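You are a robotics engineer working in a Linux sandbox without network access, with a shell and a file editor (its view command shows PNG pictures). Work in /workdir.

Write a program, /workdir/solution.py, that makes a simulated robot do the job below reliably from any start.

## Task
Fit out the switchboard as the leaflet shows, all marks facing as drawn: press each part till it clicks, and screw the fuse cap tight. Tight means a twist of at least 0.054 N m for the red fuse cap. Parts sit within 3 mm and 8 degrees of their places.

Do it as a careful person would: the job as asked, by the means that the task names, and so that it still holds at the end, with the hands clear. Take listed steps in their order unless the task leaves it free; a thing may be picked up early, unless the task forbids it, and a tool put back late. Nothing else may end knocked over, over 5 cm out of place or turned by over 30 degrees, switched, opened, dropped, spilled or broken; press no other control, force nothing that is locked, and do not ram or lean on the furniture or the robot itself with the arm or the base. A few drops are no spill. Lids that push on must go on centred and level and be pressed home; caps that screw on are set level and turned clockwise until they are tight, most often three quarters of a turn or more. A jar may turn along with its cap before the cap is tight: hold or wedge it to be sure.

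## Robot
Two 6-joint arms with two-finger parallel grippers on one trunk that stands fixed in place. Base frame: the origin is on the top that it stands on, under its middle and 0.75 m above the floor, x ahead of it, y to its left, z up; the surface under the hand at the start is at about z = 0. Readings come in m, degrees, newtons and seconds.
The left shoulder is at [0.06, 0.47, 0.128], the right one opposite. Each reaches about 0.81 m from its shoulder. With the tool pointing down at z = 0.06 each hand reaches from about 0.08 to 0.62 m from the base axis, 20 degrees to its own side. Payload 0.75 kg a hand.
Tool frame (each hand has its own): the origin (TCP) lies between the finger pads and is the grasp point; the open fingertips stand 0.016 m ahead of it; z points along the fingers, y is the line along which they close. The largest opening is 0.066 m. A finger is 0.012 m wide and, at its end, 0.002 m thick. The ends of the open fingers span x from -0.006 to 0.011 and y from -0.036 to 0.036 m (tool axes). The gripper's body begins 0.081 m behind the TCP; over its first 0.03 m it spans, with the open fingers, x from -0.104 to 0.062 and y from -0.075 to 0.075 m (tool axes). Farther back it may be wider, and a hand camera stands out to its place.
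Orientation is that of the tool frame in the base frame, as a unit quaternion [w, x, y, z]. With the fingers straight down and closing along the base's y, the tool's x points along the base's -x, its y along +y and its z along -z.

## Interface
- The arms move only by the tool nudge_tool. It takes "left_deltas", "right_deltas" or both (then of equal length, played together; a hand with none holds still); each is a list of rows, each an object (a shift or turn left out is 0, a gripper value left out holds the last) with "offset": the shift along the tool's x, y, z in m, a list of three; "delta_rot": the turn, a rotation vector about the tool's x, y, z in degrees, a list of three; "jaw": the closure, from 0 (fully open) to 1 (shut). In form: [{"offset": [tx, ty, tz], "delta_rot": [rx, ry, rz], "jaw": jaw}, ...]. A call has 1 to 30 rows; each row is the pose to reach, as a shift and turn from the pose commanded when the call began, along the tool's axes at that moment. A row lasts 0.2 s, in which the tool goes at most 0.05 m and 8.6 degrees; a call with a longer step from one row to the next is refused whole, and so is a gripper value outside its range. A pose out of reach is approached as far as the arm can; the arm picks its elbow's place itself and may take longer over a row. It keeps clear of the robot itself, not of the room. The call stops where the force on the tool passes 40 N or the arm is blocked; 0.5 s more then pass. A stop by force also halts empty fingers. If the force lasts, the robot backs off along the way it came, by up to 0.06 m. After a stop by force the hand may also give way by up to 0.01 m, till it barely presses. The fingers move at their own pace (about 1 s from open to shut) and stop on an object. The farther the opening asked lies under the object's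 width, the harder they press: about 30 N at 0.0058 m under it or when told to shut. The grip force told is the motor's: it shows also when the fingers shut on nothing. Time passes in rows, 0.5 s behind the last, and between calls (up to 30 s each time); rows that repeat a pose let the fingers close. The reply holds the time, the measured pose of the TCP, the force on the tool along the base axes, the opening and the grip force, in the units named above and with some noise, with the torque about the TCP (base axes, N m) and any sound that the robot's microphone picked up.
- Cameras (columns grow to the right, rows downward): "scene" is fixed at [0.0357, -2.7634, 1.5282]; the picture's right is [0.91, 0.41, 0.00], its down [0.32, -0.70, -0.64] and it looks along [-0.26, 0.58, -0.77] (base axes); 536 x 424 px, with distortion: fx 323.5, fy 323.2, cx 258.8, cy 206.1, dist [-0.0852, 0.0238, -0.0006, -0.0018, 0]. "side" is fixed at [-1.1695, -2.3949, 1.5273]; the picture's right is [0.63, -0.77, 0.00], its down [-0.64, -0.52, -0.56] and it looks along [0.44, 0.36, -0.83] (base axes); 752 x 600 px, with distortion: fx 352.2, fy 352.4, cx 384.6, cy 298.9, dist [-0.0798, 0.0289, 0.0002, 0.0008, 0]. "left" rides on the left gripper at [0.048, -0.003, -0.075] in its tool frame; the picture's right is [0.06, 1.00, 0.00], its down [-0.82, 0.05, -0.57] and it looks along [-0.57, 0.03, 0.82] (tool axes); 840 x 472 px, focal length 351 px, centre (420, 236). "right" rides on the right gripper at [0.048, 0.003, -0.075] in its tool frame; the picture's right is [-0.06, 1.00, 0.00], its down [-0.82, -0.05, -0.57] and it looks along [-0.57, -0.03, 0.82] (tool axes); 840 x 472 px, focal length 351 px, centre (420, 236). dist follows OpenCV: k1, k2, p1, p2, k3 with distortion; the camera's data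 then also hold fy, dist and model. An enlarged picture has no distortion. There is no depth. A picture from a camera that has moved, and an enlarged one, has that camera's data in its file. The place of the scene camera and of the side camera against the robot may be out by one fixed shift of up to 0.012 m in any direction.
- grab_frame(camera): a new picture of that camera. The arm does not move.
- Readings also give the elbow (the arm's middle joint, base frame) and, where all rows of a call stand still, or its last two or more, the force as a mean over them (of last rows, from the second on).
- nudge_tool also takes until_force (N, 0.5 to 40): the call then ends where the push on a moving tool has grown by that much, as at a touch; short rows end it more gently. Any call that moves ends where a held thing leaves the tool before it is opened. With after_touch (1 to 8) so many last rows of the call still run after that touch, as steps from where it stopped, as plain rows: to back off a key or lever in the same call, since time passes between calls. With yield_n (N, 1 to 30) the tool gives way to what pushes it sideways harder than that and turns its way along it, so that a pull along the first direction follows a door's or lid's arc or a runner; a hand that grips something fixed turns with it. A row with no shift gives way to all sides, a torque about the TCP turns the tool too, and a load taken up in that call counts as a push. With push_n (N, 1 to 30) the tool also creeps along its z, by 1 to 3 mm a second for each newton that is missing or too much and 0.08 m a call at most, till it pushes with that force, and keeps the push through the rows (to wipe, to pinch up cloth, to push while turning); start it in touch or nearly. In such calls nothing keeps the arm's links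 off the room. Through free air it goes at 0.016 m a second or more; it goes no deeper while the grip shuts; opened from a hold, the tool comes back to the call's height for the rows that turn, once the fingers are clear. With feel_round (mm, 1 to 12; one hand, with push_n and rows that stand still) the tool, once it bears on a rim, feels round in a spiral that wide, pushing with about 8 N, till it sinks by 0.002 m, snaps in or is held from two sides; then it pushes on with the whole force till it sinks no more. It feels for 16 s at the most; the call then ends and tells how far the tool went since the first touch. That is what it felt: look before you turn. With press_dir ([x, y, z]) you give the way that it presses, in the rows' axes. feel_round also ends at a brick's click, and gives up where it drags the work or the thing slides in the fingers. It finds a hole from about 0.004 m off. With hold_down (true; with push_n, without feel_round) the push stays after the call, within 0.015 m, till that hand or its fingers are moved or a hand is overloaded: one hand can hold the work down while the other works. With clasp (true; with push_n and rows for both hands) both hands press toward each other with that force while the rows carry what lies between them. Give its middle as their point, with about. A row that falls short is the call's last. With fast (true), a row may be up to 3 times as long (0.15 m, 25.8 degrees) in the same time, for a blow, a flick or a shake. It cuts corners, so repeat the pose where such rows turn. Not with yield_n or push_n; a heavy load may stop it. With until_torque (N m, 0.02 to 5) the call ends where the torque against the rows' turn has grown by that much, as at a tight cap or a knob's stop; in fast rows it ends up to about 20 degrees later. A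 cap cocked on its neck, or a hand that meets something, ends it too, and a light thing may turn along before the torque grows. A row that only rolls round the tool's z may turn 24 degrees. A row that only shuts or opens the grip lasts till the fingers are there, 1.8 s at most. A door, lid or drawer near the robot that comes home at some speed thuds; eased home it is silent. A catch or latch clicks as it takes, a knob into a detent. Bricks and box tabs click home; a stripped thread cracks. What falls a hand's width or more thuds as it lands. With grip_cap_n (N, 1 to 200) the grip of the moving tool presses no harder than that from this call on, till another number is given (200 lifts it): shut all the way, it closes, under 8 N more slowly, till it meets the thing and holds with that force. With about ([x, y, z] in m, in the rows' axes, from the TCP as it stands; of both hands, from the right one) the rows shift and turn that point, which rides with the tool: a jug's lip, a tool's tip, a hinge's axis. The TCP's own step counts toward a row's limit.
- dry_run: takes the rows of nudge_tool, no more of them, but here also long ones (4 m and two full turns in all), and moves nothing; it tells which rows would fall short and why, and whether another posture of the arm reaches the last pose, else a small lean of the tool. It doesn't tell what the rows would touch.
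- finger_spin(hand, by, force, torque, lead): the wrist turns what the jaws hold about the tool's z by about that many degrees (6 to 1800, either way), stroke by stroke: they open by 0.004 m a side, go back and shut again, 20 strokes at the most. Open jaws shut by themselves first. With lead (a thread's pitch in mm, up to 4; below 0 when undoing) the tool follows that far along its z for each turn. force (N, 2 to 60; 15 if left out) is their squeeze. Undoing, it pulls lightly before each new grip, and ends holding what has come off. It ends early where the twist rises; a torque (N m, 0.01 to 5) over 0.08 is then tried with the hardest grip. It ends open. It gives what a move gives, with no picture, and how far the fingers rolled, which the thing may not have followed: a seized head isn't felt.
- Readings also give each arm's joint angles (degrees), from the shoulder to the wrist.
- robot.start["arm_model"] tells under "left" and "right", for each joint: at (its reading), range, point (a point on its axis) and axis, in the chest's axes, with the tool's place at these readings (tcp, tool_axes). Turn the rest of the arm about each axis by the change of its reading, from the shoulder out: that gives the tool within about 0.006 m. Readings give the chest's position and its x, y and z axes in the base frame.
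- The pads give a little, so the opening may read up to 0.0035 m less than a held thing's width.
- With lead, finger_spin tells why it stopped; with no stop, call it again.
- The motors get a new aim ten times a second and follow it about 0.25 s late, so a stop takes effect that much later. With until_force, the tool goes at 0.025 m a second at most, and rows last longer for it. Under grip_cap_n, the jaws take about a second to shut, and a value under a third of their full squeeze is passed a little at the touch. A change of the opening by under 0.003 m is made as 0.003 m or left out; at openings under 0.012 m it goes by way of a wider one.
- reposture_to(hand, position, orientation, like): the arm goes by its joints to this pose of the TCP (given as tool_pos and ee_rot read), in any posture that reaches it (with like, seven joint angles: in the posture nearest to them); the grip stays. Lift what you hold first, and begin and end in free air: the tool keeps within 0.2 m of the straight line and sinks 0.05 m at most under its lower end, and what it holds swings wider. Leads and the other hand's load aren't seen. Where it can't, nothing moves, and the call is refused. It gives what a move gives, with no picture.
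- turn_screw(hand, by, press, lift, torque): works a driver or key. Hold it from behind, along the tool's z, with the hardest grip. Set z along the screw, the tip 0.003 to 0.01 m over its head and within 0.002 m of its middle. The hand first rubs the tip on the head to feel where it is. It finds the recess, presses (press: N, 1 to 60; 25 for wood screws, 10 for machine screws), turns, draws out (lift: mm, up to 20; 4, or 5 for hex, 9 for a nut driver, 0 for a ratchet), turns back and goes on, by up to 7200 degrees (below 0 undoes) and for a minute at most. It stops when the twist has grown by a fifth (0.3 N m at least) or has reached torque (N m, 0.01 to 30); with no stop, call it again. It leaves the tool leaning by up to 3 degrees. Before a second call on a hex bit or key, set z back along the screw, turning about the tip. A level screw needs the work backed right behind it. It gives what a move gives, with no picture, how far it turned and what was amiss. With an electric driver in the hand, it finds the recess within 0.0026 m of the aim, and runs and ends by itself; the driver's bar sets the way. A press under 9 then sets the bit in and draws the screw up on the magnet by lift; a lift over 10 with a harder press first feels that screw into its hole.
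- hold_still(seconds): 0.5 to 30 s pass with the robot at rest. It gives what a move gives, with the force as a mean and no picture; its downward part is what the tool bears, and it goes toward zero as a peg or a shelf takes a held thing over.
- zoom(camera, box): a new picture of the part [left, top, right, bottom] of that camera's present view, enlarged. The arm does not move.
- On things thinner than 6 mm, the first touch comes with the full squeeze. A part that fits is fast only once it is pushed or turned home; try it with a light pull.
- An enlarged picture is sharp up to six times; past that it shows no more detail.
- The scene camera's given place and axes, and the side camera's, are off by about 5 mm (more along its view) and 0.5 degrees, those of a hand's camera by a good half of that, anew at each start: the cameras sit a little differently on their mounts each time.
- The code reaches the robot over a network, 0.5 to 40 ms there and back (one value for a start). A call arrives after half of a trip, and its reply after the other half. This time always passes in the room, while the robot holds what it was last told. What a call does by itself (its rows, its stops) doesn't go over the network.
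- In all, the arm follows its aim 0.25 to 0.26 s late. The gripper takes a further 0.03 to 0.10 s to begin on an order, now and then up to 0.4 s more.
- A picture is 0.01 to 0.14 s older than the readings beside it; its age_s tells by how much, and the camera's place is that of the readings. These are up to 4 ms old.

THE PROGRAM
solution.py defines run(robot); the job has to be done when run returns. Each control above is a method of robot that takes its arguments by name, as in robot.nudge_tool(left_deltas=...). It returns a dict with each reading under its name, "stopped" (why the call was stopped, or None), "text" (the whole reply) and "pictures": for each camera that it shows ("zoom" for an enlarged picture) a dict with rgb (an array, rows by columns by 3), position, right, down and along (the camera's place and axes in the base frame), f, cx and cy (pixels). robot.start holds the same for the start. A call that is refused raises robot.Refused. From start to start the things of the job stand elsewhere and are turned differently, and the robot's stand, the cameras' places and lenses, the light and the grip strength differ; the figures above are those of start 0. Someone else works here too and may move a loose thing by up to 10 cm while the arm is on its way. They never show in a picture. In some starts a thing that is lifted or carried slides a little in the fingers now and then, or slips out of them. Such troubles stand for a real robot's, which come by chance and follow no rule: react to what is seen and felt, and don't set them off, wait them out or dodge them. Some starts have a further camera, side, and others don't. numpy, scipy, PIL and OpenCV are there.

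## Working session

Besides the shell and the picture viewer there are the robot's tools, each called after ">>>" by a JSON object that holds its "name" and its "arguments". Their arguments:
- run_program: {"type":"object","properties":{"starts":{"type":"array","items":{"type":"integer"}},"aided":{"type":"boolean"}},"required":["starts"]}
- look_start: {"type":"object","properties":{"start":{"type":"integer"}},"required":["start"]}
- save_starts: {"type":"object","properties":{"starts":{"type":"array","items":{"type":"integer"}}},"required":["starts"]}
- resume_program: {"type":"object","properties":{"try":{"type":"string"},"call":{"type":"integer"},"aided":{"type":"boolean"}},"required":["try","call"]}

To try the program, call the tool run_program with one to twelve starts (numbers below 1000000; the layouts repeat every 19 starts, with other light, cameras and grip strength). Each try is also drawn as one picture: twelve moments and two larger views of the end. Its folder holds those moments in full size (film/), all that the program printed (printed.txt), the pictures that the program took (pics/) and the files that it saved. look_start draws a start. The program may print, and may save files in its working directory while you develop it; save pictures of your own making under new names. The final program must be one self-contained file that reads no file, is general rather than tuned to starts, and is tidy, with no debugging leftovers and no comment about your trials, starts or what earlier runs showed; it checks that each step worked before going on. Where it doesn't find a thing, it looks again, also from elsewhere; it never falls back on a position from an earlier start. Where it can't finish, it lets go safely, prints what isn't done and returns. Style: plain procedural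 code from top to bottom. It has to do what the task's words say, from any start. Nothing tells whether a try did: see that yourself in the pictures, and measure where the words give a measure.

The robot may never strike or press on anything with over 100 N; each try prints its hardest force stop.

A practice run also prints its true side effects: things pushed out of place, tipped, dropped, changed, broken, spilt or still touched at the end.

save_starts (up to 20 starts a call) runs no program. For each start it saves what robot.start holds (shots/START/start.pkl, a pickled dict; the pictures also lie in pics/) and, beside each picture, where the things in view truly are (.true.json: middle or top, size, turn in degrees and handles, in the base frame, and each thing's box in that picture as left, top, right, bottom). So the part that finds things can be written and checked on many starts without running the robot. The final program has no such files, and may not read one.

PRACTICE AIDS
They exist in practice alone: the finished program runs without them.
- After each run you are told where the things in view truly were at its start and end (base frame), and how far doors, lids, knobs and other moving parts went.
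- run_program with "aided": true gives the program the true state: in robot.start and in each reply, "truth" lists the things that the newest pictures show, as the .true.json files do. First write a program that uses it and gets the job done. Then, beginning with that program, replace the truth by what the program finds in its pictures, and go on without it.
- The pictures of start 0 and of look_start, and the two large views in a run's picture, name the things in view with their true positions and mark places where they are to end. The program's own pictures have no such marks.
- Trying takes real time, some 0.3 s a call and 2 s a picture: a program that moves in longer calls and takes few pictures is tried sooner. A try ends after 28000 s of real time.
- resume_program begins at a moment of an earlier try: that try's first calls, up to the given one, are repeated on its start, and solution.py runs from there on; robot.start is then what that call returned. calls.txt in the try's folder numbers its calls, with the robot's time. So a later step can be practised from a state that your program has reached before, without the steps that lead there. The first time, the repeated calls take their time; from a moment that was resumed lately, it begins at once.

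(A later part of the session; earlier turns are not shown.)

>>> {"name": "run_program", "arguments": {"starts": [120,121,122,123,124,125,126,127,128,129,130,131]}}

```text
start 120: the program ran to its end; ended at 1683 s after 851 calls; force stops 0; side effects: none; picture: runs/024_start120/film.png
truly, at the start (base frame, m): ceramic fuse link middle [0.264, 0.285, 0.028], turned -90.0 degrees; white switch middle [0.183, -0.037, 0.017], turned -178.0 degrees; white switch middle [0.186, -0.121, 0.016], turned 167.0 degrees; white switch middle [0.502, -0.223, 0.023], turned 37.0 degrees; white switch middle [0.408, -0.125, 0.023], turned -82.0 degrees; white switch middle [0.473, -0.093, 0.023], turned 14.0 degrees; white switch middle [0.298, -0.134, 0.023], turned -80.0 degrees; fan regulator middle [0.467, 0.133, 0.032], turned -22.0 degrees; orange pilot lamp middle [0.509, -0.298, 0.023], turned -145.0 degrees; black fuse holder middle [0.343, -0.258, 0.023], turned 27.0 degrees; grey blank middle [0.275, -0.321, 0.023], turned -23.0 degrees; green bell push middle [0.27, -0.049, 0.023], turned -155.0 degrees; blue charging port middle [0.437, -0.314, 0.023], turned -15.0 degrees; red switch middle [0.335, -0.058, 0.023], turned 8.0 degrees; three-pin outlet middle [0.46, 0.029, 0.027], turned 55.0 degrees; gold cover frame middle [0.394, 0.395, 0.03], turned -90.0 degrees
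truly, at the end (base frame, m): white switch middle [0.374, 0.189, 0.055], turned -90.0 degrees; white switch middle [0.374, 0.076, 0.055], turned -90.0 degrees; white switch middle [0.374, 0.098, 0.055], turned -90.0 degrees; white switch middle [0.374, 0.121, 0.056], turned -90.0 degrees; white switch middle [0.374, 0.166, 0.056], turned -90.0 degrees; white switch middle [0.374, 0.144, 0.056], turned -90.0 degrees; fan regulator middle [0.374, 0.042, 0.058], turned -90.0 degrees; orange pilot lamp middle [0.296, 0.189, 0.054], turned -90.0 degrees; black fuse holder middle [0.295, 0.166, 0.057], turned -92.0 degrees; grey blank middle [0.296, 0.143, 0.054], turned 90.0 degrees; green bell push middle [0.296, 0.121, 0.055], turned -90.0 degrees; blue charging port middle [0.296, 0.098, 0.054], turned -90.0 degrees; red switch middle [0.296, 0.076, 0.056], turned -90.0 degrees; three-pin outlet middle [0.296, 0.042, 0.053], turned -90.0 degrees; gold cover frame middle [0.334, 0.11, 0.06], turned -90.0 degrees; red fuse cap middle [0.296, 0.166, 0.081], turned -75.0 degrees
All parts are fitted and the fuse cap is tight.

start 121: the program ran to its end; ended at 1756 s after 925 calls; force stops 0; side effects: none; picture: runs/024_start121/film.png
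truly, at the start (base frame, m): white switch middle [0.219, -0.121, 0.023], turned -30.0 degrees; white switch middle [0.315, -0.28, 0.023], turned 24.0 degrees; white switch middle [0.212, -0.252, 0.023], turned 145.0 degrees; white switch middle [0.287, -0.356, 0.023], turned 88.0 degrees; white switch middle [0.461, -0.163, 0.023], turned -17.0 degrees; white switch middle [0.229, -0.356, 0.023], turned -82.0 degrees; fan regulator middle [0.459, 0.134, 0.032], turned 112.0 degrees; orange pilot lamp middle [0.213, -0.024, 0.023], turned 105.0 degrees; black fuse holder middle [0.402, -0.358, 0.023], turned -116.0 degrees; grey blank middle [0.471, -0.41, 0.023], turned 33.0 degrees; green bell push middle [0.271, -0.41, 0.023], turned -163.0 degrees; blue charging port middle [0.473, -0.262, 0.023], turned -172.0 degrees; red switch middle [0.345, -0.206, 0.023], turned -172.0 degrees; three-pin outlet middle [0.479, -0.04, 0.027], turned -3.0 degrees; gold cover frame middle [0.394, 0.295, 0.03], turned -90.0 degrees; blue regulator knob middle [0.21, 0.324, 0.02], turned 96.0 degrees
truly, at the end (base frame, m): ceramic fuse link middle [0.295, 0.066, 0.072], turned -99.0 degrees; white switch middle [0.373, 0.088, 0.056], turned -90.0 degrees; white switch middle [0.374, 0.021, 0.056], turned -90.0 degrees; white switch middle [0.373, 0.043, 0.055], turned -90.0 degrees; white switch middle [0.374, -0.025, 0.056], turned -90.0 degrees; white switch middle [0.373, 0.066, 0.055], turned -90.0 degrees; white switch middle [0.374, -0.002, 0.056], turned -90.0 degrees; fan regulator middle [0.373, -0.059, 0.058], turned -90.0 degrees; orange pilot lamp middle [0.296, 0.088, 0.054], turned -90.0 degrees; black fuse holder middle [0.295, 0.066, 0.057], turned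 -92.0 degrees; grey blank middle [0.295, 0.043, 0.054], turned -90.0 degrees; green bell push middle [0.295, 0.021, 0.054], turned 89.0 degrees; blue charging port middle [0.296, -0.002, 0.054], turned -90.0 degrees; red switch middle [0.295, -0.025, 0.056], turned -90.0 degrees; three-pin outlet middle [0.295, -0.059, 0.053], turned -91.0 degrees; gold cover frame middle [0.334, 0.009, 0.06], turned -90.0 degrees
All parts are fitted and the fuse cap is tight.

start 122: the program ran to its end; ended at 1900 s after 964 calls; force stops 0; side effects: none; picture: runs/024_start122/film.png
truly, at the start (base frame, m): white switch middle [0.24, -0.399, 0.016], turned -68.0 degrees; white switch middle [0.17, -0.238, 0.015], turned 169.0 degrees; white switch middle [0.503, -0.293, 0.023], turned 120.0 degrees; white switch middle [0.421, -0.282, 0.023], turned 111.0 degrees; white switch middle [0.454, -0.076, 0.023], turned -28.0 degrees; white switch middle [0.332, -0.232, 0.023], turned 108.0 degrees; fan regulator middle [0.462, 0.156, 0.032], turned -59.0 degrees; orange pilot lamp middle [0.331, -0.318, 0.023], turned 38.0 degrees; black fuse holder middle [0.526, -0.349, 0.015], turned 0.0 degrees; grey blank middle [0.408, -0.185, 0.023], turned 97.0 degrees; green bell push middle [0.218, -0.319, 0.023], turned -120.0 degrees; blue charging port middle [0.479, -0.207, 0.023], turned -68.0 degrees; red switch middle [0.354, -0.095, 0.023], turned 77.0 degrees; three-pin outlet middle [0.479, 0.01, 0.027], turned -3.0 degrees; gold cover frame middle [0.394, 0.345, 0.03], turned -90.0 degrees; red fuse cap middle [0.224, 0.04, 0.022], turned 169.0 degrees
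truly, at the end (base frame, m): white switch middle [0.374, 0.048, 0.056], turned -90.0 degrees; white switch middle [0.374, 0.025, 0.056], turned -90.0 degrees; white switch middle [0.374, 0.071, 0.055], turned -90.0 degrees; white switch middle [0.374, 0.093, 0.056], turned -90.0 degrees; white switch middle [0.374, 0.138, 0.056], turned -90.0 degrees; white switch middle [0.374, 0.116, 0.056], turned -90.0 degrees; fan regulator middle [0.373, -0.008, 0.058], turned -90.0 degrees; orange pilot lamp middle [0.296, 0.138, 0.054], turned -90.0 degrees; black fuse holder middle [0.296, 0.116, 0.057], turned -92.0 degrees; grey blank middle [0.296, 0.093, 0.054], turned -90.0 degrees; green bell push middle [0.296, 0.071, 0.055], turned -90.0 degrees; blue charging port middle [0.296, 0.048, 0.054], turned 90.0 degrees; red switch middle [0.295, 0.025, 0.055], turned -90.0 degrees; three-pin outlet middle [0.295, -0.008, 0.053], turned -90.0 degrees; gold cover frame middle [0.334, 0.059, 0.06], turned 90.0 degrees; red fuse cap middle [0.296, 0.116, 0.081], turned -161.0 degrees
All parts are fitted and the fuse cap is tight.

start 123: the program ran to its end; ended at 1618 s after 858 calls; force stops 0; side effects: none; picture: runs/024_start123/film.png
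truly, at the start (base frame, m): white switch middle [0.21, 0.213, 0.023], turned -131.0 degrees; white switch middle [0.211, -0.189, 0.023], turned -87.0 degrees; white switch middle [0.316, -0.14, 0.023], turned -122.0 degrees; white switch middle [0.527, -0.143, 0.018], turned -16.0 degrees; white switch middle [0.425, -0.077, 0.023], turned -93.0 degrees; white switch middle [0.492, -0.344, 0.016], turned -91.0 degrees; fan regulator middle [0.466, 0.241, 0.032], turned -178.0 degrees; orange pilot lamp middle [0.243, -0.284, 0.023], turned 151.0 degrees; black fuse holder middle [0.518, -0.285, 0.021], turned 0.0 degrees; grey blank middle [0.279, -0.05, 0.023], turned -2.0 degrees; green bell push middle [0.381, -0.353, 0.011], turned -85.0 degrees; blue charging port middle [0.439, -0.14, 0.027], turned -89.0 degrees; red switch middle [0.359, -0.08, 0.029], turned 89.0 degrees; three-pin outlet middle [0.451, 0.099, 0.027], turned -83.0 degrees; gold cover frame middle [0.394, 0.395, 0.03], turned -90.0 degrees; red fuse cap middle [0.209, 0.36, 0.022], turned -148.0 degrees
truly, at the end (base frame, m): white switch middle [0.373, 0.189, 0.056], turned -90.0 degrees; white switch middle [0.373, 0.122, 0.056], turned -90.0 degrees; white switch middle [0.374, 0.144, 0.056], turned -90.0 degrees; white switch middle [0.373, 0.099, 0.056], turned -90.0 degrees; white switch middle [0.373, 0.167, 0.055], turned -90.0 degrees; white switch middle [0.373, 0.076, 0.056], turned -90.0 degrees; fan regulator middle [0.373, 0.042, 0.058], turned -90.0 degrees; orange pilot lamp middle [0.296, 0.189, 0.054], turned 90.0 degrees; black fuse holder middle [0.296, 0.167, 0.057], turned -92.0 degrees; grey blank middle [0.295, 0.144, 0.054], turned -90.0 degrees; green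 bell push middle [0.296, 0.122, 0.054], turned 90.0 degrees; blue charging port middle [0.296, 0.099, 0.053], turned 90.0 degrees; red switch middle [0.296, 0.076, 0.055], turned -90.0 degrees; three-pin outlet middle [0.295, 0.042, 0.053], turned -90.0 degrees; gold cover frame middle [0.334, 0.11, 0.06], turned -90.0 degrees; red fuse cap middle [0.295, 0.167, 0.081], turned -120.0 degrees
All parts are fitted and the fuse cap is tight.

start 124: the program ran to its end; ended at 2090 s after 1057 calls; force stops 0; side effects: none; picture: runs/024_start124/film.png
truly, at the start (base frame, m): white switch middle [0.501, -0.34, 0.023], turned -131.0 degrees; white switch middle [0.185, -0.294, 0.011], turned -179.0 degrees; white switch middle [0.282, -0.233, 0.023], turned -61.0 degrees; white switch middle [0.488, -0.163, 0.023], turned 6.0 degrees; white switch middle [0.265, -0.34, 0.023], turned -29.0 degrees; fan regulator middle [0.461, 0.04, 0.032], turned -42.0 degrees; orange pilot lamp middle [0.187, -0.089, 0.017], turned -164.0 degrees; black fuse holder middle [0.341, -0.406, 0.023], turned 141.0 degrees; grey blank middle [0.455, -0.41, 0.023], turned 20.0 degrees; green bell push middle [0.193, -0.373, 0.019], turned 165.0 degrees; blue charging port middle [0.421, -0.237, 0.023], turned 24.0 degrees; red switch middle [0.359, -0.18, 0.029], turned 89.0 degrees; three-pin outlet middle [0.469, 0.133, 0.027], turned -55.0 degrees; gold cover frame middle [0.394, 0.295, 0.03], turned -90.0 degrees; teak switchboard case middle [0.334, 0.01, 0.034], turned -90.0 degrees; switchboard job board middle [0.359, 0.01, 0.016], turned -90.0 degrees
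truly, at the end (base frame, m): ceramic fuse link middle [0.264, 0.185, 0.028], turned -90.0 degrees; white switch middle [0.373, 0.022, 0.056], turned -91.0 degrees; white switch middle [0.374, -0.023, 0.056], turned -90.0 degrees; white switch middle [0.374, 0.044, 0.056], turned -90.0 degrees; white switch middle [0.374, 0.067, 0.055], turned -90.0 degrees; white switch middle [0.373, 0.09, 0.056], turned -90.0 degrees; white switch middle [0.373, -0.001, 0.056], turned -89.0 degrees; fan regulator middle [0.373, -0.057, 0.058], turned -91.0 degrees; orange pilot lamp middle [0.296, 0.09, 0.053], turned -90.0 degrees; black fuse holder middle [0.296, 0.067, 0.057], turned -90.0 degrees; grey blank middle [0.295, 0.045, 0.054], turned -90.0 degrees; green bell push middle [0.296, 0.022, 0.055], turned -90.0 degrees; blue charging port middle [0.295, -0.001, 0.054], turned 90.0 degrees; red switch middle [0.296, -0.023, 0.055], turned -90.0 degrees; three-pin outlet middle [0.295, -0.057, 0.053], turned -89.0 degrees; gold cover frame middle [0.471, 0.078, 0.037], turned -90.0 degrees
Not done: cover, fuse link, fuse cap, knob

start 125: the program ran to its end; ended at 1771 s after 887 calls; force stops 0; side effects: none; picture: runs/024_start125/film.png
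truly, at the start (base frame, m): ceramic fuse link middle [0.264, 0.285, 0.028], turned -90.0 degrees; white switch middle [0.223, -0.102, 0.023], turned -86.0 degrees; white switch middle [0.236, -0.19, 0.023], turned -144.0 degrees; white switch middle [0.531, -0.136, 0.018], turned 16.0 degrees; white switch middle [0.348, -0.277, 0.023], turned 86.0 degrees; white switch middle [0.486, -0.016, 0.023], turned -98.0 degrees; white switch middle [0.354, -0.361, 0.015], turned -70.0 degrees; fan regulator middle [0.47, 0.169, 0.032], turned -170.0 degrees; orange pilot lamp middle [0.208, -0.037, 0.023], turned 59.0 degrees; black fuse holder middle [0.496, -0.251, 0.023], turned 1.0 degrees; grey blank middle [0.288, -0.287, 0.023], turned -36.0 degrees; green bell push middle [0.427, -0.362, 0.016], turned -109.0 degrees; blue charging port middle [0.317, -0.172, 0.023], turned -132.0 degrees; red switch middle [0.388, -0.089, 0.023], turned -144.0 degrees; three-pin outlet middle [0.465, 0.079, 0.027], turned -82.0 degrees; gold cover frame middle [0.394, 0.395, 0.03], turned -90.0 degrees
truly, at the end (base frame, m): white switch middle [0.373, 0.189, 0.056], turned -90.0 degrees; white switch middle [0.373, 0.144, 0.056], turned -90.0 degrees; white switch middle [0.373, 0.166, 0.056], turned -90.0 degrees; white switch middle [0.374, 0.098, 0.056], turned -90.0 degrees; white switch middle [0.374, 0.121, 0.056], turned -90.0 degrees; white switch middle [0.373, 0.076, 0.056], turned -90.0 degrees; fan regulator middle [0.373, 0.042, 0.058], turned -90.0 degrees; orange pilot lamp middle [0.295, 0.189, 0.054], turned 90.0 degrees; black fuse holder middle [0.295, 0.166, 0.057], turned -92.0 degrees; grey blank middle [0.295, 0.144, 0.054], turned -90.0 degrees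; green bell push middle [0.295, 0.121, 0.055], turned 90.0 degrees; blue charging port middle [0.295, 0.098, 0.054], turned -90.0 degrees; red switch middle [0.295, 0.076, 0.056], turned -90.0 degrees; three-pin outlet middle [0.295, 0.042, 0.053], turned -90.0 degrees; gold cover frame middle [0.334, 0.11, 0.06], turned -90.0 degrees; red fuse cap middle [0.295, 0.166, 0.081], turned 135.0 degrees
All parts are fitted and the fuse cap is tight.

start 126: the program ran to its end; ended at 1641 s after 871 calls; force stops 0; side effects: none; picture: runs/024_start126/film.png
truly, at the start (base frame, m): white switch middle [0.339, -0.313, 0.023], turned 167.0 degrees; white switch middle [0.21, -0.343, 0.023], turned 27.0 degrees; white switch middle [0.385, -0.356, 0.023], turned -3.0 degrees; white switch middle [0.207, -0.137, 0.023], turned -124.0 degrees; white switch middle [0.427, -0.197, 0.023], turned -71.0 degrees; white switch middle [0.498, -0.42, 0.023], turned 151.0 degrees; fan regulator middle [0.466, 0.101, 0.032], turned 85.0 degrees; orange pilot lamp middle [0.506, -0.271, 0.023], turned 52.0 degrees; black fuse holder middle [0.252, -0.446, 0.018], turned -80.0 degrees; grey blank middle [0.333, -0.443, 0.017], turned -81.0 degrees; green bell push middle [0.206, -0.414, 0.023], turned 167.0 degrees; blue charging port middle [0.35, -0.245, 0.023], turned 33.0 degrees; red switch middle [0.359, -0.18, 0.029], turned 89.0 degrees; three-pin outlet middle [0.451, -0.138, 0.027], turned -4.0 degrees; gold cover frame middle [0.394, 0.295, 0.03], turned -90.0 degrees; red fuse cap middle [0.219, 0.214, 0.022], turned 148.0 degrees
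truly, at the end (base frame, m): ceramic fuse link middle [0.296, 0.067, 0.072], turned -102.0 degrees; white switch middle [0.373, 0.045, 0.055], turned -90.0 degrees; white switch middle [0.373, 0.022, 0.056], turned -90.0 degrees; white switch middle [0.374, -0.001, 0.056], turned -90.0 degrees; white switch middle [0.373, 0.09, 0.056], turned -90.0 degrees; white switch middle [0.373, 0.067, 0.055], turned -90.0 degrees; white switch middle [0.374, -0.023, 0.055], turned -90.0 degrees; fan regulator middle [0.374, -0.057, 0.058], turned -90.0 degrees; orange pilot lamp middle [0.295, 0.09, 0.054], turned -90.0 degrees; black fuse holder middle [0.295, 0.067, 0.057], turned -92.0 degrees; grey blank middle [0.295, 0.044, 0.054], turned -90.0 degrees; green bell push middle [0.296, 0.022, 0.054], turned -90.0 degrees; blue charging port middle [0.296, -0.001, 0.054], turned -90.0 degrees; red switch middle [0.296, -0.023, 0.056], turned -90.0 degrees; three-pin outlet middle [0.296, -0.057, 0.053], turned -90.0 degrees; gold cover frame middle [0.334, 0.011, 0.06], turned -90.0 degrees
All parts are fitted and the fuse cap is tight.

start 127: the program ran to its end; ended at 1591 s after 815 calls; force stops 0; side effects: none; picture: runs/024_start127/film.png
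truly, at the start (base frame, m): ceramic fuse link middle [0.264, 0.235, 0.028], turned -90.0 degrees; white switch middle [0.214, 0.084, 0.023], turned -43.0 degrees; white switch middle [0.347, -0.332, 0.023], turned -116.0 degrees; white switch middle [0.261, -0.36, 0.023], turned 85.0 degrees; white switch middle [0.446, 0.155, 0.023], turned -165.0 degrees; white switch middle [0.489, -0.261, 0.023], turned -7.0 degrees; fan regulator middle [0.461, 0.05, 0.032], turned 60.0 degrees; orange pilot lamp middle [0.218, -0.185, 0.023], turned 139.0 degrees; black fuse holder middle [0.291, -0.09, 0.023], turned 111.0 degrees; grey blank middle [0.184, -0.352, 0.017], turned 123.0 degrees; green bell push middle [0.325, -0.244, 0.023], turned 23.0 degrees; blue charging port middle [0.25, -0.25, 0.023], turned -68.0 degrees; red switch middle [0.359, -0.13, 0.029], turned 89.0 degrees; three-pin outlet middle [0.467, -0.062, 0.027], turned 0.0 degrees; gold cover frame middle [0.394, 0.345, 0.03], turned -90.0 degrees; red fuse cap middle [0.232, 0.263, 0.022], turned 54.0 degrees
truly, at the end (base frame, m): white switch middle [0.374, 0.116, 0.056], turned -90.0 degrees; white switch middle [0.374, 0.048, 0.056], turned -90.0 degrees; white switch middle [0.374, 0.093, 0.056], turned -90.0 degrees; white switch middle [0.374, 0.025, 0.056], turned -90.0 degrees; white switch middle [0.373, 0.138, 0.056], turned -90.0 degrees; white switch middle [0.374, 0.071, 0.056], turned -90.0 degrees; fan regulator middle [0.373, -0.008, 0.058], turned -90.0 degrees; orange pilot lamp middle [0.296, 0.138, 0.054], turned -90.0 degrees; black fuse holder middle [0.296, 0.116, 0.057], turned -92.0 degrees; grey blank middle [0.296, 0.093, 0.054], turned -90.0 degrees; green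 bell push middle [0.295, 0.071, 0.055], turned -90.0 degrees; blue charging port middle [0.296, 0.048, 0.054], turned 90.0 degrees; red switch middle [0.296, 0.025, 0.056], turned -90.0 degrees; three-pin outlet middle [0.295, -0.008, 0.053], turned -90.0 degrees; gold cover frame middle [0.334, 0.059, 0.06], turned -90.0 degrees; red fuse cap middle [0.296, 0.116, 0.081], turned -180.0 degrees
All parts are fitted and the fuse cap is tight.

start 128: the program ran to its end; ended at 1620 s after 826 calls; force stops 0; side effects: none; picture: runs/024_start128/film.png
truly, at the start (base frame, m): white switch middle [0.19, 0.173, 0.016], turned 174.0 degrees; white switch middle [0.274, -0.078, 0.023], turned 23.0 degrees; white switch middle [0.527, -0.29, 0.019], turned -15.0 degrees; white switch middle [0.328, -0.348, 0.011], turned 88.0 degrees; white switch middle [0.421, -0.104, 0.023], turned -166.0 degrees; white switch middle [0.273, -0.185, 0.023], turned 135.0 degrees; fan regulator middle [0.479, 0.16, 0.032], turned -88.0 degrees; orange pilot lamp middle [0.175, -0.102, 0.015], turned 175.0 degrees; black fuse holder middle [0.527, -0.155, 0.019], turned 15.0 degrees; grey blank middle [0.528, -0.224, 0.015], turned 0.0 degrees; green bell push middle [0.232, -0.259, 0.023], turned -166.0 degrees; blue charging port middle [0.409, -0.314, 0.023], turned 40.0 degrees; red switch middle [0.359, -0.08, 0.029], turned 89.0 degrees; three-pin outlet middle [0.479, 0.06, 0.027], turned -3.0 degrees; gold cover frame middle [0.394, 0.395, 0.03], turned -90.0 degrees; blue regulator knob middle [0.205, 0.232, 0.02], turned 159.0 degrees
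truly, at the end (base frame, m): white switch middle [0.373, 0.166, 0.056], turned -90.0 degrees; white switch middle [0.373, 0.189, 0.056], turned -90.0 degrees; white switch middle [0.373, 0.076, 0.056], turned -90.0 degrees; white switch middle [0.373, 0.098, 0.056], turned -90.0 degrees; white switch middle [0.373, 0.121, 0.056], turned -90.0 degrees; white switch middle [0.373, 0.143, 0.056], turned -90.0 degrees; fan regulator middle [0.373, 0.042, 0.058], turned -90.0 degrees; orange pilot lamp middle [0.295, 0.188, 0.054], turned 90.0 degrees; black fuse holder middle [0.295, 0.166, 0.057], turned -92.0 degrees; grey blank middle [0.295, 0.143, 0.054], turned -90.0 degrees; green bell push middle [0.295, 0.121, 0.055], turned -90.0 degrees; blue charging port middle [0.295, 0.098, 0.054], turned -90.0 degrees; red switch middle [0.295, 0.075, 0.055], turned -90.0 degrees; three-pin outlet middle [0.295, 0.041, 0.053], turned -90.0 degrees; gold cover frame middle [0.334, 0.109, 0.06], turned 90.0 degrees; red fuse cap middle [0.295, 0.166, 0.081], turned 74.0 degrees
All parts are fitted and the fuse cap is tight.

start 129: the program ran to its end; ended at 1793 s after 963 calls; force stops 0; side effects: none; picture: runs/024_start129/film.png
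truly, at the start (base frame, m): white switch middle [0.303, -0.253, 0.023], turned -159.0 degrees; white switch middle [0.382, -0.429, 0.023], turned -26.0 degrees; white switch middle [0.407, -0.231, 0.023], turned -174.0 degrees; white switch middle [0.479, -0.285, 0.023], turned 99.0 degrees; white switch middle [0.488, -0.189, 0.023], turned -29.0 degrees; white switch middle [0.247, -0.235, 0.023], turned 17.0 degrees; fan regulator middle [0.48, 0.078, 0.032], turned -91.0 degrees; orange pilot lamp middle [0.22, -0.025, 0.023], turned 173.0 degrees; black fuse holder middle [0.408, -0.367, 0.023], turned 70.0 degrees; grey blank middle [0.482, -0.445, 0.017], turned -90.0 degrees; blue charging port middle [0.269, -0.415, 0.023], turned -33.0 degrees; red switch middle [0.359, -0.18, 0.029], turned 89.0 degrees; three-pin outlet middle [0.479, -0.04, 0.027], turned -3.0 degrees; gold cover frame middle [0.394, 0.295, 0.03], turned -90.0 degrees; red fuse cap middle [0.189, 0.304, 0.01], turned -138.0 degrees; blue regulator knob middle [0.212, 0.205, 0.02], turned -62.0 degrees
truly, at the end (base frame, m): ceramic fuse link middle [0.295, 0.066, 0.072], turned -97.0 degrees; white switch middle [0.373, 0.022, 0.056], turned -90.0 degrees; white switch middle [0.374, -0.024, 0.056], turned -90.0 degrees; white switch middle [0.373, 0.067, 0.055], turned -90.0 degrees; white switch middle [0.374, -0.001, 0.055], turned -90.0 degrees; white switch middle [0.373, 0.089, 0.056], turned -90.0 degrees; white switch middle [0.374, 0.044, 0.056], turned -90.0 degrees; fan regulator middle [0.373, -0.057, 0.058], turned -90.0 degrees; orange pilot lamp middle [0.295, 0.089, 0.054], turned -90.0 degrees; black fuse holder middle [0.295, 0.067, 0.057], turned 88.0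 degrees; grey blank middle [0.295, 0.044, 0.054], turned -90.0 degrees; green bell push middle [0.295, 0.022, 0.054], turned -91.0 degrees; blue charging port middle [0.296, -0.001, 0.054], turned 90.0 degrees; red switch middle [0.296, -0.024, 0.055], turned -90.0 degrees; three-pin outlet middle [0.295, -0.057, 0.053], turned -90.0 degrees; gold cover frame middle [0.334, 0.01, 0.06], turned -90.0 degrees
All parts are fitted and the fuse cap is tight.

start 130: the program ran to its end; ended at 2216 s after 1133 calls; force stops 0; side effects: none; picture: runs/024_start130/film.png
truly, at the start (base frame, m): white switch middle [0.384, -0.241, 0.023], turned -134.0 degrees; white switch middle [0.496, -0.372, 0.023], turned -28.0 degrees; white switch middle [0.351, -0.332, 0.023], turned 6.0 degrees; white switch middle [0.236, -0.238, 0.023], turned 169.0 degrees; white switch middle [0.475, -0.189, 0.023], turned 142.0 degrees; white switch middle [0.233, -0.314, 0.023], turned 90.0 degrees; fan regulator middle [0.484, 0.127, 0.032], turned 99.0 degrees; orange pilot lamp middle [0.211, -0.086, 0.023], turned -83.0 degrees; black fuse holder middle [0.43, -0.418, 0.023], turned -114.0 degrees; grey blank middle [0.22, -0.15, 0.023], turned -30.0 degrees; green bell push middle [0.404, -0.323, 0.023], turned 126.0 degrees; blue charging port middle [0.207, -0.392, 0.022], turned 172.0 degrees; red switch middle [0.38, -0.168, 0.023], turned -176.0 degrees; three-pin outlet middle [0.479, -0.04, 0.027], turned -3.0 degrees; gold cover frame middle [0.394, 0.295, 0.03], turned -90.0 degrees; blue regulator knob middle [0.156, 0.117, 0.008], turned 168.0 degrees
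truly, at the end (base frame, m): ceramic fuse link middle [0.296, 0.068, 0.073], turned -101.0 degrees; white switch middle [0.374, 0.044, 0.056], turned -90.0 degrees; white switch middle [0.374, -0.023, 0.056], turned -90.0 degrees; white switch middle [0.374, -0.001, 0.056], turned -90.0 degrees; white switch middle [0.374, 0.067, 0.056], turned -90.0 degrees; white switch middle [0.374, 0.09, 0.056], turned -90.0 degrees; white switch middle [0.374, 0.022, 0.055], turned -90.0 degrees; fan regulator middle [0.374, -0.057, 0.058], turned -90.0 degrees; orange pilot lamp middle [0.296, 0.09, 0.054], turned -90.0 degrees; black fuse holder middle [0.296, 0.067, 0.057], turned -92.0 degrees; grey blank middle [0.296, 0.044, 0.054], turned -90.0 degrees; green bell push middle [0.296, 0.022, 0.054], turned 90.0 degrees; blue charging port middle [0.296, -0.001, 0.054], turned -90.0 degrees; red switch middle [0.296, -0.024, 0.055], turned -90.0 degrees; three-pin outlet middle [0.296, -0.057, 0.053], turned -90.0 degrees; gold cover frame middle [0.335, 0.01, 0.06], turned -90.0 degrees
All parts are fitted and the fuse cap is tight.

start 131: the program ran to its end; ended at 3870 s after 2050 calls; force stops 0; side effects: none; picture: runs/024_start131/film.png
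truly, at the start (base frame, m): white switch middle [0.206, -0.353, 0.023], turned -31.0 degrees; white switch middle [0.431, -0.395, 0.023], turned 37.0 degrees; white switch middle [0.187, -0.126, 0.018], turned -163.0 degrees; white switch middle [0.339, -0.41, 0.023], turned -173.0 degrees; white switch middle [0.484, -0.195, 0.023], turned 82.0 degrees; white switch middle [0.306, -0.469, 0.023], turned 177.0 degrees; fan regulator middle [0.465, 0.058, 0.032], turned 47.0 degrees; orange pilot lamp middle [0.174, -0.042, 0.015], turned 156.0 degrees; black fuse holder middle [0.418, -0.492, 0.019], turned -90.0 degrees; grey blank middle [0.296, -0.239, 0.023], turned 7.0 degrees; green bell push middle [0.286, -0.34, 0.023], turned -108.0 degrees; blue charging port middle [0.191, -0.258, 0.018], turned -168.0 degrees; red switch middle [0.381, -0.266, 0.023], turned -144.0 degrees; three-pin outlet middle [0.47, -0.019, 0.027], turned 176.0 degrees; gold cover frame middle [0.394, 0.245, 0.03], turned -90.0 degrees; red fuse cap middle [0.164, 0.156, 0.01], turned -101.0 degrees
truly, at the end (base frame, m): white switch middle [0.374, -0.073, 0.056], turned -90.0 degrees; white switch middle [0.374, -0.006, 0.056], turned -90.0 degrees; white switch middle [0.374, 0.04, 0.056], turned -90.0 degrees; white switch middle [0.374, -0.028, 0.056], turned -90.0 degrees; white switch middle [0.374, 0.017, 0.055], turned -90.0 degrees; white switch middle [0.374, -0.051, 0.056], turned -90.0 degrees; fan regulator middle [0.374, -0.107, 0.058], turned -90.0 degrees; orange pilot lamp middle [0.296, 0.04, 0.054], turned -90.0 degrees; black fuse holder middle [0.296, 0.017, 0.057], turned 88.0 degrees; grey blank middle [0.296, -0.006, 0.054], turned 90.0 degrees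; green bell push middle [0.296, -0.028, 0.054], turned -90.0 degrees; blue charging port middle [0.297, -0.051, 0.054], turned 90.0 degrees; red switch middle [0.296, -0.073, 0.056], turned -90.0 degrees; three-pin outlet middle [0.296, -0.107, 0.053], turned -90.0 degrees; gold cover frame middle [0.335, -0.039, 0.06], turned 90.0 degrees; red fuse cap middle [0.296, 0.017, 0.08], turned -81.0 degrees
All parts are fitted and the fuse cap is tight.
```

```bash
cd /workdir; cp -r src src_024; cat dev/finals.py; python3 dev/finals.py 024; for s in $(seq 120 131); do echo "== $s $(grep -E '!!|search near' runs/024_start$s/notes.txt | grep -v "torque grew\|it sank" | cut -c1-90 | sed 's/  */ /g' | tr '\n' '|' | cut -c1-700)"; done
```

```text
# usage: finals.py run -> v/a.jpg with the last two 'final' pictures of every start
import sys, pickle, glob, cv2, numpy as np
ims = []
for f in sorted(glob.glob(f'/workdir/runs/{sys.argv[1]}*/log.pkl')):
    L = pickle.load(open(f, 'rb'))
    for e in L:
        if e[0] == 'drawn' and e[2] == 'final':
            im = cv2.imdecode(L[e[1]][2]['rgb'], 1)[:, 150:690]
            im = np.ascontiguousarray(cv2.resize(im, (324, 283), interpolation=cv2.INTER_AREA)[::-1, ::-1])
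            cv2.putText(im, f.split('start')[1][:3], (3, 15), 0, 0.55, (0, 255, 255), 2); ims.append(im)
cols = 4 if len(ims) <= 16 else 6
while len(ims) % cols: ims.append(ims[0] * 0)
cv2.imwrite('/workdir/v/a.jpg', np.vstack([np.hstack(ims[i:i + cols]) for i in range(0, len(ims), cols)]), [1, 88])
== 120 622 1221 search near [ 0.8 -168.3 22.9]|
== 121 602 1162 !! felt [0.1 1.2 6.6] [ 1.4 -2.6 1.8]|804 1514 !! felt [ 0.8 -0.8 -0.9] [ 0.1 -0.4 2. ]|
== 122 343 674 !! grasp failed|345 677 search near [-163.3 -298.1 13.7]|376 752 !! grasp failed|378 755 search near [ -93.1 -265.3 25.7]|394 798 !! grasp failed|396 801 search near [ -92.1 -263. 25.7]|
== 123 512 952 !! grasp failed|514 955 search near [ -54.7 -160.1 22.5]|
== 124 183 362 !! felt [-2.1 0.9 4.5] [ 1.4 -0.8 1.2]|368 717 !! nudge_tool None ['the left tool went since the first touch: [0.0005, 0.0011,|368 717 !! felt [ 0.8 -0.7 2.2] [-15.5 8.2 9.8]|803 1518 !! nudge_tool stopped in row 10 (left hand): the held thing left the tool; the|803 1518 !! dropped cover [ 17. 19.9 128.9]|809 1527 search near [ 17.4 23.3 111.9]|839 1583 !! searching bench for cover|899 1721 !! searching bench for cover|968 1870 !! searching bench for cover|
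== 125 344 679 !! grasp failed|346 682 search near [ 20.5 -470. 13.2]|
== 126 849 1600 !! felt [ 0.4 -0.1 1.4] [-1.4 -1.3 3.7]|
== 127 482 944 !! grasp failed|484 946 search near [-151.2 -412.1 15.9]|486 953 !! travel fell short [-5.3 1.2 -7.6 -2.6 7. -5.1]|500 976 !! grasp failed|502 978 search near [-150.8 -412.3 15.8]|503 981 !! travel fell short [-5.7 1.4 -6.3 0.2 7.5 -5. ]|709 1376 !! felt [ 1.5 -1.8 -2.9] [ 0.4 -1.3 2.1]|
== 128 712 1377 !! nudge_tool None ['the left tool went since the first touch: [-0.0001, 0.0, |712 1377 !! felt [ 0.5 -0.5 -0.7] [ 6. -4.7 9.9]|
== 129 388 755 !! nudge_tool stopped in row 7 (right hand): the held thing left the tool; the |388 755 !! dropped regulator [-184.5 37.3 78.2]|390 757 search near [-183.8 33.5 61.3]|485 937 !! felt [-0.8 -0.2 4.2] [-0.4 0.3 1.1]|810 1502 !! felt [ 1.8 -3. 7.4] [ 0. -0.9 2. ]|
== 130 482 932 !! searching bench for regulator|588 1127 !! searching bench for regulator|991 1908 !! felt [ 1.3 -1. -2.8] [ 0.3 -0.5 2.2]|1114 2178 !! felt [0.1 0.4 1.2] [0.4 0.5 4.6]|
== 131 252 492 !! grasp failed|254 494 search near [-128.2 -313. 22.7]|257 502 !! travel fell short [ 3.7 -0.9 -1.6 0.1 2.1 4.2]|786 1502 !! nudge_tool None ['the left tool went since the first touch: [0.001, 0.0002,|786 1502 !! felt [ 1.3 -0.4 -0.8] [-14.7 12.9 10.8]|814 1552 !! felt [-0.1 -0.5 -0.9] [ 2.4 -3.1 4.5]|885 1706 search near [-148.2 83.7 14. ]|895 1725 !! searching bench for knob|1018 1916 !! searching bench for knob|1129 2096 !! searching bench for knob|1216 2278 search near [-148.1 83.5 13.9]|1227 2302 !! searching bench for knob|1361 2517 !! searching bench for knob|1406 2624 search near [-148.1 83.6 14. ]|1420 2662 search near [-147.5 84.2 13.9]|1428 2675 !! searching bench for kno
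```

View /workdir/v/a.jpg

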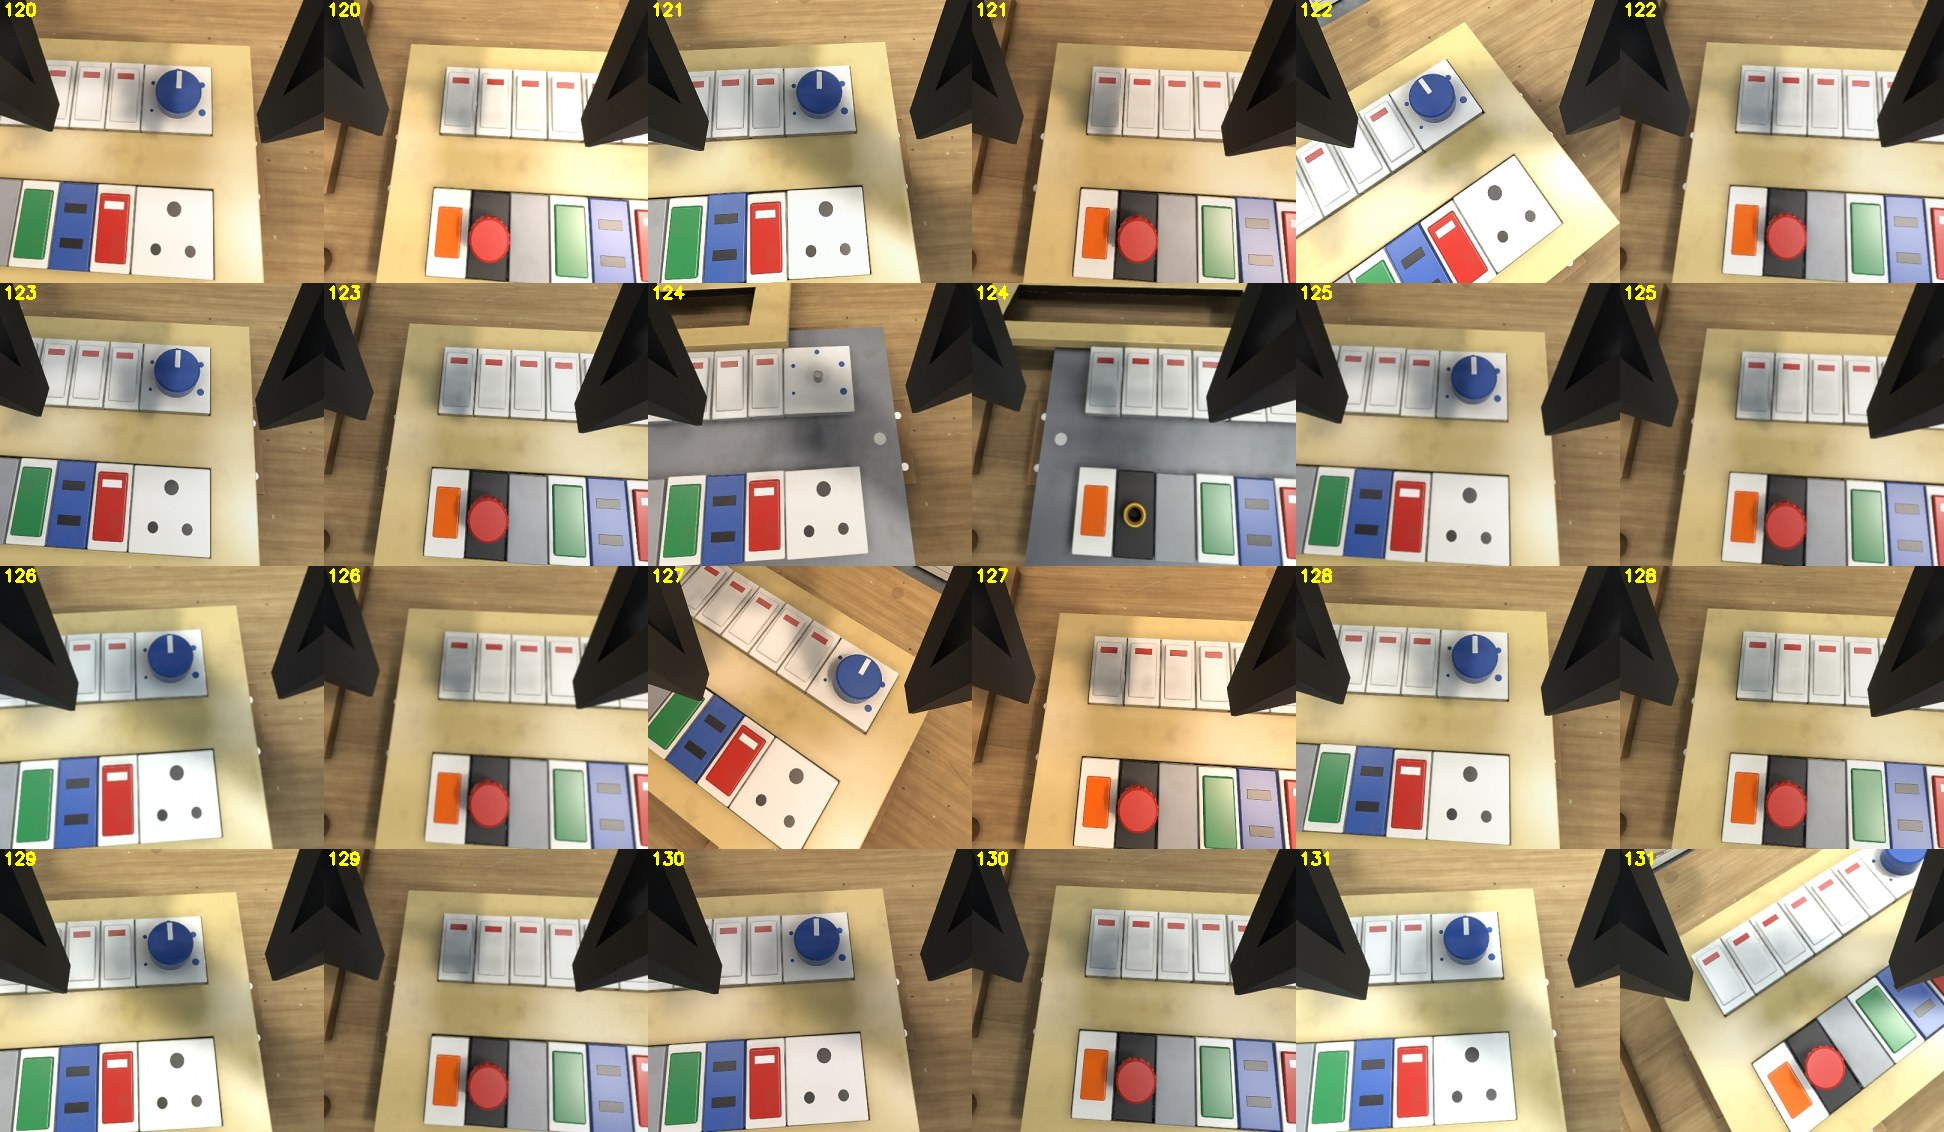

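```bash
cd /workdir; for s in 122 123 125 127 131; do echo "== $s"; grep -B4 "grasp failed" runs/024_start$s/notes.txt | grep -v "^--\|checkpoint\|grasp failed" | cut -c1-125; done; echo; grep -n "regulator" runs/024_start130/notes.txt | cut -c1-125 | head; awk '$1>=870' runs/024_start131/notes.txt | grep -i "knob" | cut -c1-120 | head -40
```

```text
== 122
337 655 plan white switch right 36.00 50.00 False
340 668 review white switch [-163.3 -298.1   13.7] t179 d1.1 0.56 e159 [0] #403
342 673 at grasp [-0.1 -0.7 -1.2] [ 0.1  0.7 -2.1]
343 674 gripped 40.30 30.70
371 739 review white switch [ -93.1 -265.3   25.7] t179 d0.2 0.61 e359 [0] #439
371 739 plan white switch right 36.00 50.00 False
375 751 at grasp [-0.2 -0.1 -1.2] [ 0.1 -0.4 -0.7]
376 752 gripped 40.00 31.30
390 784 review white switch [ -92.1 -263.    25.7] t180 d0.1 0.63 e357 [0] #461
390 784 plan white switch right 36.00 50.00 False
393 797 at grasp [ 0.2 -0.1 -1.5] [ 2.8  1.  -0.9]
394 798 gripped 43.70 30.70
== 123
506 935 plan blank right 45.00 52.00 False
509 946 review blank [ -54.7 -160.1   22.5] t85 d0.9 0.76 e488 [82] #594
512 952 at grasp [-3.1  1.   4.7] [-6.5 -9.4  8.4]
== 125
339 667 plan white switch right 36.00 50.00 False
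341 673 review white switch [  20.5 -470.    13.2] t179 d0.9 0.58 e198 [0] #402
343 678 at grasp [-0.8 -0.6 -0.6] [0.  0.8 0.3]
344 679 gripped 40.00 32.40
== 127
478 936 plan blank right 45.00 59.00 False
480 940 review blank [-151.2 -412.1   15.9] t39 d0.2 0.74 e111 [72] #566
482 944 at grasp [ 18.7 -30.1  36.3] [ 1.7 -0.7  1.4]
496 967 found blank [-151.2 -412.    16.5] t40 d11.0 0.73 e179 [53] #583
496 967 plan blank right 45.00 59.00 False
498 972 review blank [-150.8 -412.3   15.8] t39 d0.5 0.87 e159 [74] #586
500 976 at grasp [ 11.1 -16.8  34.7] [ 0.7 -1.3  2.4]
== 131
247 475 plan white switch right 45.00 59.00 False
250 486 review white switch [-128.2 -313.    22.7] t84 d1.1 0.61 e452 [114] #302
252 492 at grasp [-12.4   7.   12.1] [-1.8  0.6  2. ]

33:103 194 found regulator [150.3 117.   31.6] t0 d9.2 0.84 e780 [192] #133
42:185 348 clue regulator [149.9 117.6  42.6] t21 d23.7 0.33 e499 [8] #222
164:482 932 checkpoint ==== regulator rss 318
165:482 932    !! searching bench for regulator
184:554 1068 on case regulator [ 41.4 -68.8  59.4] t14 d101.4 0.87 e16 [70] #648
202:588 1127    !! searching bench for regulator
213:643 1252 found regulator [150.4 117.6  31.9] t0 d8.4 0.81 e769 [174] #764
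215:645 1259 plan regulator left 45 59.00 False
216:647 1266 review regulator [150.5 117.2  31.5] t0 d0.5 0.83 e799 [303] #770
221:657 1285 plan regulator right 45 59.00 True
880 1689 checkpoint ==== knob rss 307
880 1689 plan knob left 28 42.00 False
883 1704 review knob [-147.8   83.7   14.1] t90 d0.4 0.39 e146 [] #1023
885 1706 review knob [-147.7   84.1   14.1] t90 d0.6 0.41 e133 [] #1026
893 1719 clue knob [-148.3   83.6   13.9] t90 d2.9 0.37 e128 [] #1035
895 1725    !! searching bench for knob
1018 1916    !! searching bench for knob
1056 1995 clue knob [-147.4   83.2   14. ] t90 d1.4 0.40 e133 [] #1245
1129 2096    !! searching bench for knob
1166 2171 found knob [-148.1   83.5   13.9] t90 d3.1 0.52 e131 [] #1393
1211 2259 plan knob left 28 42.00 False
1214 2275 review knob [-148.    84.    13.9] t90 d0.5 0.38 e146 [] #1464
1216 2278 review knob [-148.    83.9   14. ] t90 d0.3 0.41 e132 [] #1467
1224 2292 clue knob [-148.1   83.6   14. ] t90 d2.4 0.46 e128 [] #1476
1227 2302    !! searching bench for knob
1264 2375 clue knob [-148.5   83.7   14. ] t90 d2.3 0.42 e155 [] #1519
1361 2517    !! searching bench for knob
1396 2589 found knob [-148.1   83.6   14. ] t90 d11.7 0.46 e114 [] #1700
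1401 2605 plan knob left 28 42.00 False
1404 2621 review knob [-148.3   83.8   14. ] t90 d0.3 0.38 e147 [] #1711
1406 2624 review knob [-147.9   84.    14.1] t90 d0.5 0.41 e129 [] #1714
1414 2638 found knob [-147.5   84.2   13.9] t90 d3.1 0.52 e126 [] #1723
1416 2643 plan knob left 28 42.00 False
1418 2659 review knob [-147.1   83.5   13.9] t90 d0.8 0.41 e124 [] #1729
1420 2662 review knob [-147.8   83.6   14. ] t90 d0.7 0.41 e108 [] #1732
1428 2675 clue knob [-147.7   83.3   14. ] t90 d2.8 0.38 e129 [] #1741
1428 2675    !! searching bench for knob
1546 2871    !! searching bench for knob
1584 2951 found knob [-147.6   83.4   14. ] t90 d1.4 0.51 e132 [] #1940
1602 2986 plan knob left 28 42.00 False
1605 3000 review knob [-148.1   83.4   14. ] t90 d0.5 0.38 e148 [] #1970
1607 3003 review knob [-148.    83.9   14. ] t90 d0.7 0.41 e133 [] #1973
1615 3017 found knob [-148.1   84.    14.1] t90 d4.0 0.62 e144 [] #1982
1617 3024 plan knob left 28 42.00 False
1619 3036 review knob [-148.7   83.9   14.1] t90 d0.6 0.38 e144 [] #1988
1621 3038 review knob [-147.9   83.7   14. ] t90 d0.3 0.41 e130 [] #1991
1629 3053 clue knob [-147.6   83.8   14. ] t90 d2.3 0.41 e108 [] #2000
1629 3053    !! searching bench for knob
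1667 3124 clue knob [-148.   84.   14.] t90 d2.0 0.41 e148 [] #2040
1746 3229    !! searching bench for knob
```

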